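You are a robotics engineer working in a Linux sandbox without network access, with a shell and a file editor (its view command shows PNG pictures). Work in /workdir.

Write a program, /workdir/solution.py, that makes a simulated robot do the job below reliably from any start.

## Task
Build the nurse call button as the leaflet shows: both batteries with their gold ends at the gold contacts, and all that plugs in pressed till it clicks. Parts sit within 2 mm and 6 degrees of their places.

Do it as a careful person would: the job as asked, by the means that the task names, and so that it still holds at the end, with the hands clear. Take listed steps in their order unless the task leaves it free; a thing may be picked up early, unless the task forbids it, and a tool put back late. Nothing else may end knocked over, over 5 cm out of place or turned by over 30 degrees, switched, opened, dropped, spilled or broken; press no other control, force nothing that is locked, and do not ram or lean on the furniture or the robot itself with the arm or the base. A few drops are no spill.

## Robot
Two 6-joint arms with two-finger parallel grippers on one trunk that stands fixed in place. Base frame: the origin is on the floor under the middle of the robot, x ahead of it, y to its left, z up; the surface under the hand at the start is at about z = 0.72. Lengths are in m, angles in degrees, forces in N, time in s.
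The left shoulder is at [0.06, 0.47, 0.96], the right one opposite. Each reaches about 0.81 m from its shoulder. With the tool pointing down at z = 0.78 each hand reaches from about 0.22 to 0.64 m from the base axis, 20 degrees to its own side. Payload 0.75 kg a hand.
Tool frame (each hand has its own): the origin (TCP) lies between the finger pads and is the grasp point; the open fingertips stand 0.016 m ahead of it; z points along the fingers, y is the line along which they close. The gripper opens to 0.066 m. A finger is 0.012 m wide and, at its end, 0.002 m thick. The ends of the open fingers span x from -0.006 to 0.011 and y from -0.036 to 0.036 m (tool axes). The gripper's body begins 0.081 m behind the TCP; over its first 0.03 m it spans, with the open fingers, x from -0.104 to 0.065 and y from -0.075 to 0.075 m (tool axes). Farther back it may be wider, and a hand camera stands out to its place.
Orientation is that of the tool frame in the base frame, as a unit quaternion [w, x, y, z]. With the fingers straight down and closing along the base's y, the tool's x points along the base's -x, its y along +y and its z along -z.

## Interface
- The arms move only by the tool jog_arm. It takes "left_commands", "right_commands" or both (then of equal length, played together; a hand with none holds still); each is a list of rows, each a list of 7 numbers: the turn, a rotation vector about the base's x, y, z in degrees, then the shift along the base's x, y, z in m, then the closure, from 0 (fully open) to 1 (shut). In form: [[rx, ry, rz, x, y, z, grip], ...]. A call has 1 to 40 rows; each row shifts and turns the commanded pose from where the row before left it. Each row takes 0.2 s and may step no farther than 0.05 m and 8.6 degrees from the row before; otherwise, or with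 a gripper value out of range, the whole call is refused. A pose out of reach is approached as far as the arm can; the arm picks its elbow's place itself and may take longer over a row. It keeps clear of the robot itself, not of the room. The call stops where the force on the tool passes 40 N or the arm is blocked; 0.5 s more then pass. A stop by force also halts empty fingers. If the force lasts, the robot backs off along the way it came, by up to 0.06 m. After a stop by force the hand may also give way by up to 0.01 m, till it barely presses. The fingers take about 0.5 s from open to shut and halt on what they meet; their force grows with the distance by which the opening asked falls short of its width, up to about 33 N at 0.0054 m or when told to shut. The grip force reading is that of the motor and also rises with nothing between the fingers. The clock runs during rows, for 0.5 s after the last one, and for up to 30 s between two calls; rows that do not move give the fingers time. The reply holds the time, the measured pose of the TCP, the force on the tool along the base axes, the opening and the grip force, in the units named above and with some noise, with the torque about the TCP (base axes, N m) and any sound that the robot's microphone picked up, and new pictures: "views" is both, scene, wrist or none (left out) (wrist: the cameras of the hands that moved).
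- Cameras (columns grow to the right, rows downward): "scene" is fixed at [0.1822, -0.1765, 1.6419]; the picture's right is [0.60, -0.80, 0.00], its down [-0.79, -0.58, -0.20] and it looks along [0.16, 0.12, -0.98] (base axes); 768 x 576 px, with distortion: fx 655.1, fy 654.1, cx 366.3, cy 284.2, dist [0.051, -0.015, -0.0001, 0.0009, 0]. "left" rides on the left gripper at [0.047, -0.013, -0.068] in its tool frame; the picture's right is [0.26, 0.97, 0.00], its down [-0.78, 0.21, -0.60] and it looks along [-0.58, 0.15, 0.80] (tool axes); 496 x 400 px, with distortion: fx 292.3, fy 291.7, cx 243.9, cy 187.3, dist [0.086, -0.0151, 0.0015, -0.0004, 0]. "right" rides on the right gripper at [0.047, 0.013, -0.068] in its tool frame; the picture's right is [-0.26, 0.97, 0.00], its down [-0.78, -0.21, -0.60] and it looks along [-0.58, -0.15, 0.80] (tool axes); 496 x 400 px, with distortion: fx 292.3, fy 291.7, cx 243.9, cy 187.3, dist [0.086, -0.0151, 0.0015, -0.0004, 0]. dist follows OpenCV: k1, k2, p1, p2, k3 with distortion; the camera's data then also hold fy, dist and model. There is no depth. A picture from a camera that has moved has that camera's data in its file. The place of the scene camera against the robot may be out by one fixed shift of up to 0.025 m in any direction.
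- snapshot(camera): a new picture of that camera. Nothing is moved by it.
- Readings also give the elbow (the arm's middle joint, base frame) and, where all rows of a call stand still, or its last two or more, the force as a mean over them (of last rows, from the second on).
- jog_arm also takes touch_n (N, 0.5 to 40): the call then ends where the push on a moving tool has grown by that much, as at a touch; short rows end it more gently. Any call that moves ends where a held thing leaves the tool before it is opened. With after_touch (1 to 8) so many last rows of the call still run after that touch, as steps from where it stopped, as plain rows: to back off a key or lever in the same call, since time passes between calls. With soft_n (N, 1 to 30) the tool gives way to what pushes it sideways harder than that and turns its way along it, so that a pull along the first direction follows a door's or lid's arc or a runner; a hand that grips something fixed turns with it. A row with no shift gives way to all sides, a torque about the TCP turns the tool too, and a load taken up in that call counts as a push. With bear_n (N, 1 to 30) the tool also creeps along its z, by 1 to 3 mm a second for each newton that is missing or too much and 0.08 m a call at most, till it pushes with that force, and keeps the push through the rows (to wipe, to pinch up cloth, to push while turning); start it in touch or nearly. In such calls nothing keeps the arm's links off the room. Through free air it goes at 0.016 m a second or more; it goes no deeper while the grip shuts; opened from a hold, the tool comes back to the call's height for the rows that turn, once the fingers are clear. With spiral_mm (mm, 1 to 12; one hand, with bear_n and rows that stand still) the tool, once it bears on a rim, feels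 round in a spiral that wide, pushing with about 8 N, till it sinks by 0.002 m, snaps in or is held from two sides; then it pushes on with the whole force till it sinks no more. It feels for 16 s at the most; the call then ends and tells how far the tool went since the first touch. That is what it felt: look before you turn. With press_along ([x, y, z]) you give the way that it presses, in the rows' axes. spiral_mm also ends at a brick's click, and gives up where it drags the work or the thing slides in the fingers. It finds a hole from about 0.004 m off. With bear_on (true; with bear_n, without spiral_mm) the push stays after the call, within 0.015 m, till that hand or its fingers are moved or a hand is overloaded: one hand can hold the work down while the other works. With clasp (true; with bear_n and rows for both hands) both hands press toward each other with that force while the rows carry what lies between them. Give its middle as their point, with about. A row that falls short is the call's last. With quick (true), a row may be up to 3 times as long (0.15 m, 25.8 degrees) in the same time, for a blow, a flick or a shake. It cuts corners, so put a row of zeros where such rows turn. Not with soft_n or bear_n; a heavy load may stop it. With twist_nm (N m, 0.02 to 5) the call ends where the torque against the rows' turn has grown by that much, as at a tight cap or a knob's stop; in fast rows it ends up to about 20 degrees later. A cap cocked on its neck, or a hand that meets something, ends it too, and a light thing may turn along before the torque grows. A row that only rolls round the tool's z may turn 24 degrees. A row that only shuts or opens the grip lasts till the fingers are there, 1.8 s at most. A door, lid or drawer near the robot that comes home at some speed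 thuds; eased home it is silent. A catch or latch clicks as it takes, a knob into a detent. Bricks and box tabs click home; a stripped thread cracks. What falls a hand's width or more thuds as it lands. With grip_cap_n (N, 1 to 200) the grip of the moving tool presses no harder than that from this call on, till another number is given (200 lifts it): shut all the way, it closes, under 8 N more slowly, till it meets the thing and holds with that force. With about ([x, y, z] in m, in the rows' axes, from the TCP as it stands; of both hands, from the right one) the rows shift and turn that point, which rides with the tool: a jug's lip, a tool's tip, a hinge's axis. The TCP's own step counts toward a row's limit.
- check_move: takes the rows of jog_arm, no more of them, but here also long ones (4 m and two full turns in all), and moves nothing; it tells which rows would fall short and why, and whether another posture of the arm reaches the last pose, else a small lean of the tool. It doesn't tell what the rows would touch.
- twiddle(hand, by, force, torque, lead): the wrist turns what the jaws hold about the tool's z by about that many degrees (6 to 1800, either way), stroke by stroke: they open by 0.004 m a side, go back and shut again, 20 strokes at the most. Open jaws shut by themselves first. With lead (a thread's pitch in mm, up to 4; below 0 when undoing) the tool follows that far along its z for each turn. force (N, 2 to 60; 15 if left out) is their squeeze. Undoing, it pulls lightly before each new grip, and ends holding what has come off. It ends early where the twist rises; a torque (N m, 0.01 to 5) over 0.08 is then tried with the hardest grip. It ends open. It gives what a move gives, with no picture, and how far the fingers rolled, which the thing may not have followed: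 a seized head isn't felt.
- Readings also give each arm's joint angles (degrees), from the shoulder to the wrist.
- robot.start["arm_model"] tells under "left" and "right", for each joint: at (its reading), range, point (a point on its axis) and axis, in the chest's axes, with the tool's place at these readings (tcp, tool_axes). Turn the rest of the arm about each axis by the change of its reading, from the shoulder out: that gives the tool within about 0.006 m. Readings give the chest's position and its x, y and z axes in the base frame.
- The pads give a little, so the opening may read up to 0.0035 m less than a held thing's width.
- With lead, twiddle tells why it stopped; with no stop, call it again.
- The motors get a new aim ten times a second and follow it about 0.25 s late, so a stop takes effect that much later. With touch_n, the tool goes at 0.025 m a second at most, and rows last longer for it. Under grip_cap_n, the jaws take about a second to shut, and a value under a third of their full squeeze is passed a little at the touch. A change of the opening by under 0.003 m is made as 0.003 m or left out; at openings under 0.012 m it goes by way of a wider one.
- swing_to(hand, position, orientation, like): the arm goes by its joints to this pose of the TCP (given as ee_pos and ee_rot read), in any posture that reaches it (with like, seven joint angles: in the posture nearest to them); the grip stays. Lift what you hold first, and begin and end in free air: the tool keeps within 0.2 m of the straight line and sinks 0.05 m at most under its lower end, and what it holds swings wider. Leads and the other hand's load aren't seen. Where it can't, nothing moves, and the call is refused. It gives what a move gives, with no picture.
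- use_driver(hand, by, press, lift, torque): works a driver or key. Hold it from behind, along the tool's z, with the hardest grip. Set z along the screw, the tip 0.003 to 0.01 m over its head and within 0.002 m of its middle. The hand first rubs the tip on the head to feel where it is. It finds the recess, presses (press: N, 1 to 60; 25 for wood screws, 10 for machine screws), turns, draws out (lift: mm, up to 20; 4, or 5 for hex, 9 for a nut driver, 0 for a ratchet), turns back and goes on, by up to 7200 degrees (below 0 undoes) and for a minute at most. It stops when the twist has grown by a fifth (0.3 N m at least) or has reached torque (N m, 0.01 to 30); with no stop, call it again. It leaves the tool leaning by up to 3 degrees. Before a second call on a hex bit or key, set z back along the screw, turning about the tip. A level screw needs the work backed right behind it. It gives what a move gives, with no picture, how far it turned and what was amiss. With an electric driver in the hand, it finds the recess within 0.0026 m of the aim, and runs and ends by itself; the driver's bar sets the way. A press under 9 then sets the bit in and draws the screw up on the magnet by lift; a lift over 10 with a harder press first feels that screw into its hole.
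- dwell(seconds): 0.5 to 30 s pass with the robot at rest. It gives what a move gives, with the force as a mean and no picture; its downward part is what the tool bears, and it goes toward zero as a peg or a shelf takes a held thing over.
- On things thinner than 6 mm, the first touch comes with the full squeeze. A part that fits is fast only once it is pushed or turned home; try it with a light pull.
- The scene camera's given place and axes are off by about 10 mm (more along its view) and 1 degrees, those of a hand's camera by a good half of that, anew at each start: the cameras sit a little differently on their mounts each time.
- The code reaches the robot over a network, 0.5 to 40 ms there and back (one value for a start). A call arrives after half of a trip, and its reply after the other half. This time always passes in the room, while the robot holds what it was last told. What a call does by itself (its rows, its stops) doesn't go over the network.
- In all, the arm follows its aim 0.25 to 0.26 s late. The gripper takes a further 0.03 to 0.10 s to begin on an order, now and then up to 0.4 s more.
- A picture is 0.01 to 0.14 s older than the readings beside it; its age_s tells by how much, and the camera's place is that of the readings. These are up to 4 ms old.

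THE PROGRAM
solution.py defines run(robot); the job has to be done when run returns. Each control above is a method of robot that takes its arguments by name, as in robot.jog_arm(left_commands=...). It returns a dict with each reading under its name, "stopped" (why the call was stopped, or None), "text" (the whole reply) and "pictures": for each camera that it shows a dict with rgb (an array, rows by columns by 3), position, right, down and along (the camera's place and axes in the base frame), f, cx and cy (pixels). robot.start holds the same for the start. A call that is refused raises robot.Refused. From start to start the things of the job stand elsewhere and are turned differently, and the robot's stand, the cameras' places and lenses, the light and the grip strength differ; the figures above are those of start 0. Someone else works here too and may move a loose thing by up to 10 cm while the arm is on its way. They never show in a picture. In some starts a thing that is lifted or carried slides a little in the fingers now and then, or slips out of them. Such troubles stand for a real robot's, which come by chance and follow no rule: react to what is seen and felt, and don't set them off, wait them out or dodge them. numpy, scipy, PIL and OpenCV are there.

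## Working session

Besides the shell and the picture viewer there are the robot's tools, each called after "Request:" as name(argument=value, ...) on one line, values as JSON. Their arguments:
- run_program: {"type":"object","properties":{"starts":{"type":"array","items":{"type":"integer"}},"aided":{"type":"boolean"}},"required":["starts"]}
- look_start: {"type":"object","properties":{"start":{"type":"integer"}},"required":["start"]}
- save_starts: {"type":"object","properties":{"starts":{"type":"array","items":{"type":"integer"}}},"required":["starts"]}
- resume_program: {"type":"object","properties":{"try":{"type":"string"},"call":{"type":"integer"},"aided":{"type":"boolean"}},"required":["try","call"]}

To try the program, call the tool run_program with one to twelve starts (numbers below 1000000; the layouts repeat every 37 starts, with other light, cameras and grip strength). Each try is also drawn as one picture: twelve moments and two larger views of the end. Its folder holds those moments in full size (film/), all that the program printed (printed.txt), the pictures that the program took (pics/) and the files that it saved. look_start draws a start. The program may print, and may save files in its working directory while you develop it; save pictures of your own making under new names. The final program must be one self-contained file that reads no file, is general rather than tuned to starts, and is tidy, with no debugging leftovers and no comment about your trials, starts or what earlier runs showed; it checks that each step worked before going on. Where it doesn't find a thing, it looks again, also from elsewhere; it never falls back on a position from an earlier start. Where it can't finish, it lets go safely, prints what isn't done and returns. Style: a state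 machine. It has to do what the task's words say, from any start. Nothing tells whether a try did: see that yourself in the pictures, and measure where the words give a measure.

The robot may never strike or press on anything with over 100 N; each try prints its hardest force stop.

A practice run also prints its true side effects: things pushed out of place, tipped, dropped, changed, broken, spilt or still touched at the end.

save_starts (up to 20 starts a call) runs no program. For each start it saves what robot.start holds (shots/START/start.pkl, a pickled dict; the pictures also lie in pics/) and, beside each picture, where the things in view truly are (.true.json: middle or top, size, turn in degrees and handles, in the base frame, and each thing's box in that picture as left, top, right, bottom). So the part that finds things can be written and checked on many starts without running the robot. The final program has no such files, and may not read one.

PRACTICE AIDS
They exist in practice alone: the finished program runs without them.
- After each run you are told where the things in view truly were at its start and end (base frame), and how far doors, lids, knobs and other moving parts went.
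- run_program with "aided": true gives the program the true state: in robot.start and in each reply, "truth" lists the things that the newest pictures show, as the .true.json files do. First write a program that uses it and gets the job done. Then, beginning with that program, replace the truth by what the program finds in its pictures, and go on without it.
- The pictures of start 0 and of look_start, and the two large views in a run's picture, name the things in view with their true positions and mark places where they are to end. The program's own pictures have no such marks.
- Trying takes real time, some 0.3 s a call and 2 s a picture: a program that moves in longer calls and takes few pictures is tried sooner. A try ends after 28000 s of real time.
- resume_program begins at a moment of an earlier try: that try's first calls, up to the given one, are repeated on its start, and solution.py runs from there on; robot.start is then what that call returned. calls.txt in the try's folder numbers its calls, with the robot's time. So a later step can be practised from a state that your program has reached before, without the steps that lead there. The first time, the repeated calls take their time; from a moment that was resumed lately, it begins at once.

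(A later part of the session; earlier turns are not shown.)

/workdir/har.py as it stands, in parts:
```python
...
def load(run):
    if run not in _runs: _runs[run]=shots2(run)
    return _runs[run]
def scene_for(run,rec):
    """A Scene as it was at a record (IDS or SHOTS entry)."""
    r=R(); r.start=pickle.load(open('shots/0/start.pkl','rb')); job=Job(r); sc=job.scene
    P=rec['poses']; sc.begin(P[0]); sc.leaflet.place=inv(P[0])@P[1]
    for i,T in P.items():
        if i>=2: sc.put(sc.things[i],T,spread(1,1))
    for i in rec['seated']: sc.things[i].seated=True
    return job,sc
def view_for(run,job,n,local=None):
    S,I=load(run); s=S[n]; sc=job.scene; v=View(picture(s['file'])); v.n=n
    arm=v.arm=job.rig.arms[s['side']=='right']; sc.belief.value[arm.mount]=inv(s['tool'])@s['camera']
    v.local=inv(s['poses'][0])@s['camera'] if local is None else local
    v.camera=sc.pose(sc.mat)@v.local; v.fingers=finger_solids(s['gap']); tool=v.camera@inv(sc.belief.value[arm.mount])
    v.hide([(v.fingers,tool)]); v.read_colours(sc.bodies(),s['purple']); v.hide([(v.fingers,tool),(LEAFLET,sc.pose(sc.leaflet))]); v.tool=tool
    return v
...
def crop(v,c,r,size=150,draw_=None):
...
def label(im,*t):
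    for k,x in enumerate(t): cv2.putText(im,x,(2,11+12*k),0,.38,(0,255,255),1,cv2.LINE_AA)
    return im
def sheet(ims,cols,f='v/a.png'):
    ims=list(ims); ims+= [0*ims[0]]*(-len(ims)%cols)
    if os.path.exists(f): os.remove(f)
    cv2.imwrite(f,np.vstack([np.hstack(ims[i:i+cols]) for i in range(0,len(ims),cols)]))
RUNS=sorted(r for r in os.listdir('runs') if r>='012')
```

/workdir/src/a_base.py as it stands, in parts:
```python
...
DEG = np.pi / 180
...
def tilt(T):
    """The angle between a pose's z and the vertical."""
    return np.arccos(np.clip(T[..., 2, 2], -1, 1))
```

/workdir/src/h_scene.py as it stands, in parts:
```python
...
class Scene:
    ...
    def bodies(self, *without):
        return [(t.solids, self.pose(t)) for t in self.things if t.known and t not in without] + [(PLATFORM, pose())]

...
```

Request:
run_program(starts=[1,6,7,11,15,20,25,26,29,30,32,33], aided=true)

```text
start 1: the program ran to its end; ended at 80 s after 30 calls; force stops 0; side effects: none; picture: runs/015_start1/film.png
truly, at the start (base frame, m): circuit board middle [0.545, 0.05, 0.741], turned -90.0 degrees; signal lamp middle [0.454, 0.066, 0.736], turned -160.0 degrees; round buzzer middle [0.449, -0.115, 0.735], turned -100.0 degrees; push switch middle [0.418, 0.032, 0.736], turned 164.0 degrees; radio module middle [0.318, -0.11, 0.731], turned 90.0 degrees; battery cell middle [0.491, -0.331, 0.736], turned 62.0 degrees; battery cell middle [0.341, -0.381, 0.736], turned -133.0 degrees; call unit cover middle [0.39, -0.135, 0.742], turned -90.0 degrees; round call key middle [0.418, -0.295, 0.737], turned 139.0 degrees; lamp lens middle [0.332, -0.181, 0.737], turned 65.0 degrees; purple work board middle [0.46, -0.135, 0.728], turned -90.0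 degrees; call unit back middle [0.51, -0.135, 0.739], turned -90.0 degrees
truly, at the end (base frame, m): circuit board middle [0.545, 0.05, 0.741], turned -90.0 degrees; round buzzer middle [0.449, -0.115, 0.735], turned -100.0 degrees; radio module middle [0.318, -0.11, 0.731], turned 90.0 degrees; battery cell middle [0.491, -0.331, 0.736], turned 62.0 degrees; battery cell middle [0.341, -0.381, 0.736], turned -133.0 degrees; call unit cover middle [0.39, -0.135, 0.742], turned -90.0 degrees; round call key middle [0.418, -0.295, 0.737], turned 139.0 degrees; lamp lens middle [0.332, -0.181, 0.737], turned 65.0 degrees; purple work board middle [0.46, -0.135, 0.728], turned -90.0 degrees; call unit back middle [0.51, -0.135, 0.739], turned -90.0 degrees; call button leaflet middle [0.695, -0.135, 0.853], turned -90.0 degrees
calls 30 pics 13 real 123 cpu 23 setbacks 0

start 6: the program ran to its end; ended at 161 s after 53 calls; force stops 0; side effects: none; picture: runs/015_start6/film.png
truly, at the start (base frame, m): circuit board middle [0.545, 0.2, 0.741], turned -90.0 degrees; signal lamp middle [0.341, 0.203, 0.736], turned -75.0 degrees; round buzzer middle [0.449, 0.02, 0.735], turned -3.0 degrees; push switch middle [0.413, 0.159, 0.736], turned -119.0 degrees; radio module middle [0.433, 0.252, 0.735], turned 76.0 degrees; battery cell middle [0.521, -0.136, 0.736], turned -80.0 degrees; battery cell middle [0.311, -0.037, 0.727], turned 93.0 degrees; call unit cover middle [0.39, 0.015, 0.742], turned -90.0 degrees; round call key middle [0.461, -0.113, 0.737], turned -16.0 degrees; lamp lens middle [0.333, -0.29, 0.729], turned 179.0 degrees; purple work board middle [0.46, 0.015, 0.728], turned -90.0 degrees; call unit back middle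 [0.51, 0.015, 0.739], turned -90.0 degrees; call button leaflet middle [0.695, 0.015, 0.853], turned -90.0 degrees
truly, at the end (base frame, m): circuit board middle [0.545, 0.2, 0.741], turned -90.0 degrees; signal lamp middle [0.341, 0.203, 0.736], turned -75.0 degrees; round buzzer middle [0.449, 0.02, 0.735], turned -3.0 degrees; push switch middle [0.413, 0.159, 0.736], turned -119.0 degrees; radio module middle [0.433, 0.252, 0.735], turned 76.0 degrees; battery cell middle [0.521, -0.136, 0.736], turned -80.0 degrees; battery cell middle [0.311, -0.037, 0.727], turned 93.0 degrees; call unit cover middle [0.39, 0.015, 0.742], turned -90.0 degrees; round call key middle [0.461, -0.113, 0.737], turned -16.0 degrees; lamp lens middle [0.333, -0.29, 0.729], turned 179.0 degrees; purple work board middle [0.46, 0.015, 0.728], turned -90.0 degrees; call unit back middle [0.51, 0.015, 0.739], turned -90.0 degrees
calls 53 pics 23 real 189 cpu 31 setbacks 0

start 7: the program ran to its end; ended at 117 s after 41 calls; force stops 0; side effects: none; picture: runs/015_start7/film.png
truly, at the start (base frame, m): circuit board middle [0.595, 0.2, 0.741], turned -90.0 degrees; signal lamp middle [0.388, 0.337, 0.726], turned -130.0 degrees; round buzzer middle [0.492, 0.127, 0.735], turned -124.0 degrees; push switch middle [0.505, 0.169, 0.736], turned 130.0 degrees; radio module middle [0.361, 0.253, 0.726], turned 12.0 degrees; battery cell middle [0.532, -0.12, 0.736], turned -138.0 degrees; battery cell middle [0.385, -0.215, 0.736], turned 15.0 degrees; call unit cover middle [0.44, 0.015, 0.742], turned -90.0 degrees; round call key middle [0.566, -0.223, 0.737], turned 75.0 degrees; lamp lens middle [0.377, 0.044, 0.737], turned 95.0 degrees;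 purple work board middle [0.51, 0.015, 0.728], turned -90.0 degrees; call unit back middle [0.56, 0.015, 0.739], turned -90.0 degrees; call button leaflet middle [0.745, 0.015, 0.853], turned -90.0 degrees
truly, at the end (base frame, m): circuit board middle [0.595, 0.2, 0.741], turned -90.0 degrees; signal lamp middle [0.388, 0.337, 0.726], turned -130.0 degrees; radio module middle [0.361, 0.253, 0.726], turned 12.0 degrees; battery cell middle [0.532, -0.12, 0.736], turned -138.0 degrees; battery cell middle [0.385, -0.215, 0.736], turned 15.0 degrees; call unit cover middle [0.44, 0.015, 0.742], turned -90.0 degrees; round call key middle [0.566, -0.223, 0.737], turned 75.0 degrees; lamp lens middle [0.377, 0.044, 0.737], turned 95.0 degrees; purple work board middle [0.51, 0.015, 0.728], turned -90.0 degrees; call unit back middle [0.56, 0.015, 0.739], turned -90.0 degrees; call button leaflet middle [0.745, 0.015, 0.853], turned -90.0 degrees
calls 41 pics 18 real 142 cpu 24 setbacks 0

start 11: the program ran to its end; ended at 148 s after 53 calls; force stops 0; side effects: none; picture: runs/015_start11/film.png
truly, at the start (base frame, m): circuit board middle [0.545, 0.15, 0.741], turned -90.0 degrees; signal lamp middle [0.316, 0.045, 0.726], turned -93.0 degrees; round buzzer middle [0.445, -0.026, 0.735], turned 92.0 degrees; push switch middle [0.468, 0.125, 0.736], turned 116.0 degrees; radio module middle [0.487, 0.222, 0.735], turned -113.0 degrees; battery cell middle [0.516, -0.17, 0.736], turned 150.0 degrees; battery cell middle [0.559, -0.262, 0.736], turned 2.0 degrees; call unit cover middle [0.39, -0.035, 0.742], turned -90.0 degrees; round call key middle [0.451, -0.185, 0.737], turned 21.0 degrees; lamp lens middle [0.325,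 -0.371, 0.729], turned 177.0 degrees; purple work board middle [0.46, -0.035, 0.728], turned -90.0 degrees; call unit back middle [0.51, -0.035, 0.739], turned -90.0 degrees; call button leaflet middle [0.695, -0.035, 0.853], turned -90.0 degrees
truly, at the end (base frame, m): circuit board middle [0.545, 0.15, 0.741], turned -90.0 degrees; round buzzer middle [0.445, -0.026, 0.735], turned 92.0 degrees; radio module middle [0.487, 0.222, 0.735], turned -113.0 degrees; battery cell middle [0.559, -0.262, 0.736], turned 2.0 degrees; call unit cover middle [0.39, -0.035, 0.742], turned -90.0 degrees; lamp lens middle [0.325, -0.371, 0.729], turned 177.0 degrees; purple work board middle [0.46, -0.035, 0.728], turned -90.0 degrees; call unit back middle [0.51, -0.035, 0.739], turned -90.0 degrees
calls 53 pics 23 real 182 cpu 30 setbacks 0

start 15: the program ran to its end; ended at 149 s after 51 calls; force stops 0; side effects: none; picture: runs/015_start15/film.png
truly, at the start (base frame, m): circuit board middle [0.545, 0.25, 0.741], turned -90.0 degrees; signal lamp middle [0.316, 0.315, 0.727], turned -130.0 degrees; round buzzer middle [0.441, 0.211, 0.735], turned -23.0 degrees; push switch middle [0.503, 0.232, 0.736], turned 39.0 degrees; radio module middle [0.374, 0.143, 0.735], turned 10.0 degrees; battery cell middle [0.549, -0.066, 0.736], turned 44.0 degrees; battery cell middle [0.475, -0.154, 0.736], turned 92.0 degrees; call unit cover middle [0.408, -0.08, 0.742], turned 82.0 degrees; round call key middle [0.334, -0.215, 0.737], turned 121.0 degrees; lamp lens middle [0.305, 0.155, 0.73], turned -69.0 degrees; purple work board middle [0.46, 0.065, 0.728], turned -90.0 degrees; call unit back middle [0.51, 0.065, 0.739], turned -90.0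 degrees; call button leaflet middle [0.695, 0.065, 0.853], turned -90.0 degrees
truly, at the end (base frame, m): circuit board middle [0.545, 0.25, 0.741], turned -90.0 degrees; signal lamp middle [0.316, 0.315, 0.727], turned -130.0 degrees; round buzzer middle [0.441, 0.211, 0.735], turned -23.0 degrees; push switch middle [0.503, 0.232, 0.736], turned 39.0 degrees; radio module middle [0.374, 0.143, 0.735], turned 10.0 degrees; battery cell middle [0.549, -0.066, 0.736], turned 44.0 degrees; battery cell middle [0.475, -0.154, 0.736], turned 92.0 degrees; call unit cover middle [0.408, -0.08, 0.742], turned 82.0 degrees; round call key middle [0.334, -0.215, 0.737], turned 121.0 degrees; lamp lens middle [0.305, 0.155, 0.73], turned -69.0 degrees; purple work board middle [0.46, 0.065, 0.728], turned -90.0 degrees; call unit back middle [0.51, 0.065, 0.739], turned -90.0 degrees; call button leaflet middle [0.695, 0.065, 0.853], turned -90.0 degrees
calls 51 pics 23 real 172 cpu 32 setbacks 0

start 20: the program ran to its end; ended at 145 s after 52 calls; force stops 0; side effects: none; picture: runs/015_start20/film.png
truly, at the start (base frame, m): circuit board middle [0.495, 0.05, 0.741], turned -90.0 degrees; signal lamp middle [0.267, 0.135, 0.727], turned -176.0 degrees; round buzzer middle [0.382, -0.005, 0.735], turned 141.0 degrees; push switch middle [0.362, 0.051, 0.736], turned 95.0 degrees; radio module middle [0.361, 0.124, 0.735], turned -10.0 degrees; battery cell middle [0.468, -0.279, 0.736], turned -75.0 degrees; battery cell middle [0.442, -0.356, 0.736], turned 180.0 degrees; call unit cover middle [0.34, -0.135, 0.742], turned -90.0 degrees; round call key middle [0.264, 0.011, 0.733], turned 137.0 degrees; lamp lens middle [0.283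, -0.357, 0.737], turned 149.0 degrees; call unit back middle [0.46, -0.135, 0.739], turned -90.0 degrees; purple work board middle [0.41, -0.135, 0.728], turned -90.0 degrees; call button leaflet middle [0.652, -0.129, 0.853], turned -90.0 degrees
truly, at the end (base frame, m): circuit board middle [0.495, 0.05, 0.741], turned -90.0 degrees; signal lamp middle [0.267, 0.135, 0.727], turned -176.0 degrees; round buzzer middle [0.382, -0.005, 0.735], turned 141.0 degrees; push switch middle [0.362, 0.051, 0.736], turned 95.0 degrees; radio module middle [0.361, 0.124, 0.735], turned -10.0 degrees; battery cell middle [0.468, -0.279, 0.736], turned -75.0 degrees; battery cell middle [0.442, -0.356, 0.736], turned 180.0 degrees; call unit cover middle [0.34, -0.135, 0.742], turned -90.0 degrees; round call key middle [0.264, 0.011, 0.733], turned 137.0 degrees; lamp lens middle [0.283, -0.357, 0.737], turned 149.0 degrees; purple work board middle [0.41, -0.135, 0.728], turned -90.0 degrees; call unit back middle [0.46, -0.135, 0.739], turned -90.0 degrees; call button leaflet middle [0.652, -0.129, 0.853], turned -90.0 degrees
calls 52 pics 23 real 167 cpu 30 setbacks 0

start 25: the program ran to its end; ended at 100 s after 39 calls; force stops 0; side effects: none; picture: runs/015_start25/film.png
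truly, at the start (base frame, m): circuit board middle [0.385, 0.173, 0.741], turned -45.0 degrees; signal lamp middle [0.288, 0.056, 0.736], turned 139.0 degrees; round buzzer middle [0.338, 0.044, 0.735], turned 126.0 degrees; push switch middle [0.411, 0.015, 0.736], turned 81.0 degrees; radio module middle [0.293, -0.06, 0.726], turned -89.0 degrees; battery cell middle [0.681, -0.135, 0.736], turned 168.0 degrees; battery cell middle [0.545, -0.124, 0.736], turned -94.0 degrees; call unit cover middle [0.407, -0.067, 0.742], turned -45.0 degrees; round call key middle [0.443, -0.211, 0.733], turned 3.0 degrees; lamp lens middle [0.565, -0.296, 0.737], turned -146.0 degrees; purple work board middle [0.456, -0.018, 0.728], turned -45.0 degrees; call unit back middle [0.491, 0.018, 0.739], turned -45.0 degrees; call button leaflet middle [0.628, 0.146, 0.853], turned -45.0 degrees
truly, at the end (base frame, m): circuit board middle [0.385, 0.173, 0.741], turned -45.0 degrees; signal lamp middle [0.288, 0.056, 0.736], turned 139.0 degrees; round buzzer middle [0.338, 0.044, 0.735], turned 126.0 degrees; push switch middle [0.411, 0.015, 0.736], turned 81.0 degrees; radio module middle [0.293, -0.06, 0.726], turned -89.0 degrees; battery cell middle [0.681, -0.135, 0.736], turned 168.0 degrees; battery cell middle [0.545, -0.124, 0.736], turned -94.0 degrees; call unit cover middle [0.407, -0.067, 0.742], turned -45.0 degrees; round call key middle [0.443, -0.211, 0.733], turned 3.0 degrees; lamp lens middle [0.565, -0.296, 0.737], turned -146.0 degrees; purple work board middle [0.456, -0.018, 0.728], turned -45.0 degrees; call unit back middle [0.491, 0.018, 0.739], turned -45.0 degrees; call button leaflet middle [0.628, 0.146, 0.853], turned -45.0 degrees
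calls 39 pics 18 real 152 cpu 28 setbacks 0

start 26: the program ran to its end; ended at 187 s after 64 calls; force stops 0; side effects: none; picture: runs/015_start26/film.png
truly, at the start (base frame, m): circuit board middle [0.545, 0.2, 0.741], turned -90.0 degrees; signal lamp middle [0.351, 0.313, 0.727], turned 134.0 degrees; round buzzer middle [0.455, 0.047, 0.735], turned 83.0 degrees; push switch middle [0.421, 0.165, 0.736], turned 83.0 degrees; radio module middle [0.343, 0.133, 0.735], turned 121.0 degrees; battery cell middle [0.537, -0.13, 0.737], turned 116.0 degrees; battery cell middle [0.526, -0.217, 0.736], turned 14.0 degrees; call unit cover middle [0.387, -0.083, 0.742], turned 75.0 degrees; round call key middle [0.315, -0.219, 0.733], turned -51.0 degrees; lamp lens middle [0.609, -0.22, 0.729], turned -88.0 degrees; purple work board middle [0.46, 0.015, 0.728], turned -90.0 degrees; call unit back middle [0.51, 0.015, 0.739], turned -90.0 degrees; call button leaflet middle [0.698, 0.03, 0.853], turned -89.0 degrees
truly, at the end (base frame, m): circuit board middle [0.545, 0.2, 0.741], turned -90.0 degrees; signal lamp middle [0.351, 0.313, 0.727], turned 134.0 degrees; round buzzer middle [0.455, 0.047, 0.735], turned 83.0 degrees; push switch middle [0.421, 0.165, 0.736], turned 83.0 degrees; radio module middle [0.389, 0.192, 0.735], turned 132.0 degrees; battery cell middle [0.537, -0.13, 0.737], turned 116.0 degrees; battery cell middle [0.526, -0.217, 0.736], turned 14.0 degrees; call unit cover middle [0.387, -0.083, 0.742], turned 75.0 degrees; round call key middle [0.315, -0.219, 0.733], turned -51.0 degrees; lamp lens middle [0.609, -0.22, 0.729], turned -88.0 degrees; purple work board middle [0.46, 0.015, 0.728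], turned -90.0 degrees; call unit back middle [0.51, 0.015, 0.739], turned -90.0 degrees
calls 64 pics 28 real 190 cpu 32 setbacks 0

start 29: the program ran to its end; ended at 87 s after 30 calls; force stops 0; side effects: none; picture: runs/015_start29/film.png
truly, at the start (base frame, m): circuit board middle [0.545, 0.2, 0.741], turned -90.0 degrees; signal lamp middle [0.354, 0.28, 0.736], turned 123.0 degrees; round buzzer middle [0.491, 0.138, 0.735], turned -57.0 degrees; push switch middle [0.49, 0.195, 0.736], turned -87.0 degrees; radio module middle [0.312, 0.028, 0.726], turned 66.0 degrees; battery cell middle [0.373, -0.218, 0.736], turned 163.0 degrees; battery cell middle [0.523, -0.234, 0.736], turned -149.0 degrees; call unit cover middle [0.388, 0.062, 0.742], turned -96.0 degrees; round call key middle [0.35, -0.154, 0.737], turned -177.0 degrees; lamp lens middle [0.441, -0.206, 0.737], turned -54.0 degrees; purple work board middle [0.46, 0.015, 0.728], turned -90.0 degrees; call unit back middle [0.51, 0.015, 0.739], turned -90.0 degrees; call button leaflet middle [0.695, 0.015, 0.853], turned -90.0 degrees
truly, at the end (base frame, m): circuit board middle [0.545, 0.2, 0.741], turned -90.0 degrees; signal lamp middle [0.354, 0.28, 0.736], turned 123.0 degrees; round buzzer middle [0.491, 0.138, 0.735], turned -57.0 degrees; push switch middle [0.49, 0.195, 0.736], turned -87.0 degrees; radio module middle [0.312, 0.028, 0.726], turned 66.0 degrees; battery cell middle [0.373, -0.218, 0.736], turned 163.0 degrees; battery cell middle [0.523, -0.234, 0.736], turned -149.0 degrees; call unit cover middle [0.388, 0.062, 0.742], turned -96.0 degrees; round call key middle [0.35, -0.154, 0.737], turned -177.0 degrees; purple work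 board middle [0.46, 0.015, 0.728], turned -90.0 degrees; call unit back middle [0.51, 0.015, 0.739], turned -90.0 degrees; call button leaflet middle [0.695, 0.015, 0.853], turned -90.0 degrees
calls 30 pics 13 real 127 cpu 25 setbacks 0

start 30: the program ran to its end; ended at 125 s after 42 calls; force stops 0; side effects: none; picture: runs/015_start30/film.png
truly, at the start (base frame, m): circuit board middle [0.545, 0.1, 0.741], turned -90.0 degrees; signal lamp middle [0.347, 0.185, 0.736], turned -79.0 degrees; round buzzer middle [0.453, 0.003, 0.735], turned 147.0 degrees; push switch middle [0.501, 0.1, 0.736], turned -94.0 degrees; radio module middle [0.366, 0.03, 0.735], turned -16.0 degrees; battery cell middle [0.36, -0.2, 0.736], turned -8.0 degrees; battery cell middle [0.355, -0.327, 0.736], turned -64.0 degrees; call unit cover middle [0.39, -0.085, 0.742], turned -90.0 degrees; round call key middle [0.484, -0.33, 0.737], turned -145.0 degrees; lamp lens middle [0.303, -0.115, 0.729], turned 88.0 degrees; purple work board middle [0.46, -0.085, 0.728], turned -90.0 degrees; call unit back middle [0.51, -0.085, 0.739], turned -90.0 degrees; call button leaflet middle [0.699, -0.103, 0.853], turned -91.0 degrees
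truly, at the end (base frame, m): circuit board middle [0.545, 0.1, 0.741], turned -90.0 degrees; signal lamp middle [0.347, 0.185, 0.736], turned -79.0 degrees; round buzzer middle [0.453, 0.003, 0.735], turned 147.0 degrees; push switch middle [0.501, 0.1, 0.736], turned -94.0 degrees; radio module middle [0.366, 0.03, 0.735], turned -16.0 degrees; battery cell middle [0.36, -0.2, 0.736], turned -8.0 degrees; battery cell middle [0.355, -0.327, 0.736], turned -64.0 degrees; call unit cover middle [0.39, -0.085, 0.742], turned -90.0 degrees; round call key middle [0.484, -0.33, 0.737], turned -145.0 degrees; lamp lens middle [0.303, -0.115, 0.729], turned 88.0 degrees; purple work board middle [0.46, -0.085, 0.728], turned -90.0 degrees; call unit back middle [0.51, -0.085, 0.739], turned -90.0 degrees; call button leaflet middle [0.699, -0.103, 0.853], turned -91.0 degrees
calls 42 pics 18 real 151 cpu 26 setbacks 0

start 32: the program ran to its end; ended at 122 s after 41 calls; force stops 0; side effects: none; picture: runs/015_start32/film.png
truly, at the start (base frame, m): circuit board middle [0.595, 0.15, 0.741], turned -90.0 degrees; signal lamp middle [0.572, 0.075, 0.736], turned 155.0 degrees; round buzzer middle [0.504, 0.126, 0.735], turned 98.0 degrees; push switch middle [0.51, 0.155, 0.736], turned -90.0 degrees; radio module middle [0.355, 0.136, 0.726], turned 1.0 degrees; battery cell middle [0.56, -0.212, 0.736], turned 48.0 degrees; battery cell middle [0.502, -0.237, 0.736], turned 139.0 degrees; call unit cover middle [0.427, -0.02, 0.742], turned -60.0 degrees; round call key middle [0.365, -0.305, 0.733], turned -108.0 degrees; lamp lens middle [0.399, -0.144, 0.737], turned -146.0 degrees; purple work board middle [0.51, -0.035, 0.728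], turned -90.0 degrees; call unit back middle [0.56, -0.035, 0.739], turned -90.0 degrees
truly, at the end (base frame, m): circuit board middle [0.595, 0.15, 0.741], turned -90.0 degrees; signal lamp middle [0.572, 0.075, 0.736], turned 155.0 degrees; round buzzer middle [0.504, 0.126, 0.735], turned 98.0 degrees; push switch middle [0.51, 0.155, 0.736], turned -90.0 degrees; radio module middle [0.355, 0.136, 0.726], turned 1.0 degrees; battery cell middle [0.56, -0.212, 0.736], turned 48.0 degrees; battery cell middle [0.502, -0.237, 0.736], turned 139.0 degrees; call unit cover middle [0.427, -0.02, 0.742], turned -60.0 degrees; round call key middle [0.365, -0.305, 0.733], turned -108.0 degrees; lamp lens middle [0.399, -0.144, 0.737], turned -146.0 degrees; purple work board middle [0.51, -0.035, 0.728], turned -90.0 degrees; call unit back middle [0.56, -0.035, 0.739], turned -90.0 degrees
calls 41 pics 18 real 154 cpu 25 setbacks 0

start 33: the program ran to its end; ended at 112 s after 41 calls; force stops 0; side effects: none; picture: runs/015_start33/film.png
truly, at the start (base frame, m): circuit board middle [0.495, 0.05, 0.741], turned -90.0 degrees; signal lamp middle [0.478, -0.023, 0.736], turned -140.0 degrees; round buzzer middle [0.402, -0.061, 0.735], turned 54.0 degrees; push switch middle [0.431, 0.007, 0.736], turned -13.0 degrees; radio module middle [0.267, 0.039, 0.726], turned -52.0 degrees; battery cell middle [0.456, -0.322, 0.736], turned -1.0 degrees; battery cell middle [0.418, -0.378, 0.736], turned -161.0 degrees; call unit cover middle [0.34, -0.135, 0.742], turned -90.0 degrees; round call key middle [0.264, -0.092, 0.733], turned -79.0 degrees; lamp lens middle [0.435, -0.273, 0.737], turned 154.0 degrees; call unit back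 middle [0.46, -0.135, 0.739], turned -90.0 degrees; purple work board middle [0.41, -0.135, 0.728], turned -90.0 degrees; call button leaflet middle [0.645, -0.135, 0.853], turned -90.0 degrees
truly, at the end (base frame, m): circuit board middle [0.495, 0.05, 0.741], turned -90.0 degrees; signal lamp middle [0.478, -0.023, 0.736], turned -140.0 degrees; round buzzer middle [0.402, -0.061, 0.735], turned 54.0 degrees; push switch middle [0.431, 0.007, 0.736], turned -13.0 degrees; radio module middle [0.267, 0.039, 0.726], turned -52.0 degrees; battery cell middle [0.456, -0.322, 0.736], turned -1.0 degrees; battery cell middle [0.418, -0.378, 0.736], turned -161.0 degrees; call unit cover middle [0.34, -0.135, 0.742], turned -90.0 degrees; round call key middle [0.264, -0.092, 0.733], turned -79.0 degrees; lamp lens middle [0.435, -0.273, 0.737], turned 154.0 degrees; purple work board middle [0.41, -0.135, 0.728], turned -90.0 degrees; call unit back middle [0.46, -0.135, 0.739], turned -90.0 degrees; call button leaflet middle [0.645, -0.135, 0.853], turned -90.0 degrees
calls 41 pics 18 real 151 cpu 26 setbacks 0
```

```bash
cd /workdir && cat > t5.py <<'EOF'
from har import *
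ims=[]
for run in [r for r in RUNS if r.startswith('015')]:
    S,I=load(run)
    for r in I:
        if 'set' not in r: continue
        job,sc=scene_for(run,r); p=sc.things[r['part']]; t=r['set']
        if (p.name=='radio')!=(sys.argv[1]=='r') or (p.name=='radio' and t['tilt']==0 and len(ims)>25): continue
        row=[]
        for n,local in r['views']:
            v=view_for(run,job,n,local); row.append(crop(v,r['spot'],p.radius*1.6,120,None if r['pose'] is None else ((p.solids,r['pose']),sc.bodies(p))))
        label(row[0],f"{run[9:]} {p.name} t{t['tilt']}", '' if r['pose'] is None else 'm%.2f t%.0f'%(r['merit'],tilt(r['pose'])/DEG))
        ims+=row+[0*row[0]]*(5-len(row))
sheet(ims,10)
EOF
python t5.py r
```

```text
(no output)
```

View /workdir/v/a.png

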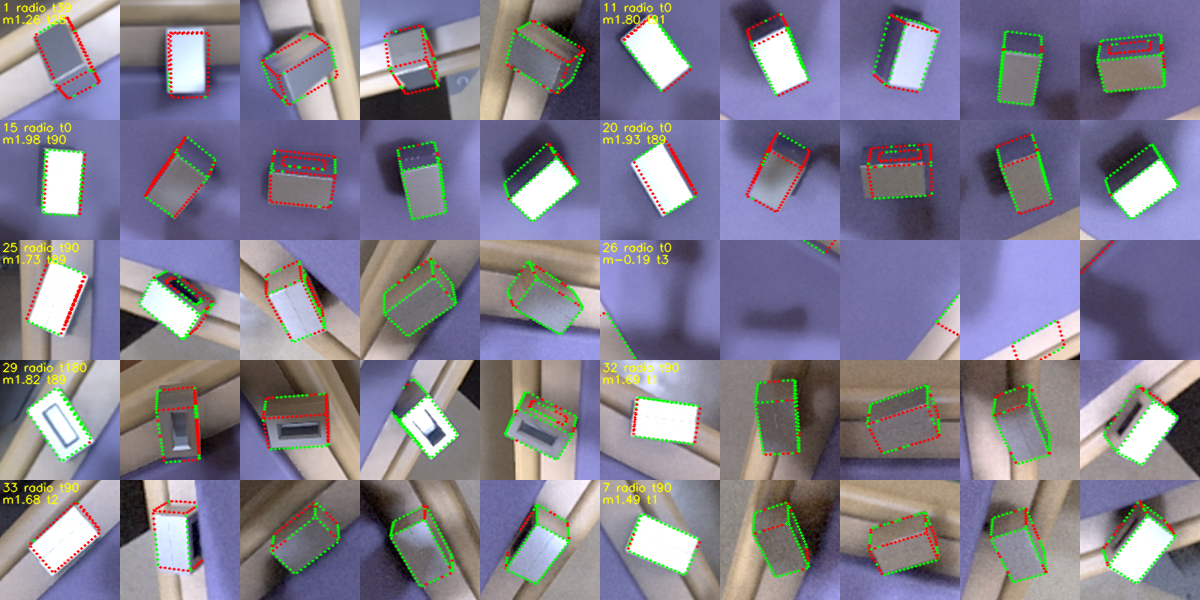

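```bash
cd /workdir && python t5.py o
```

```text
(no output)
```

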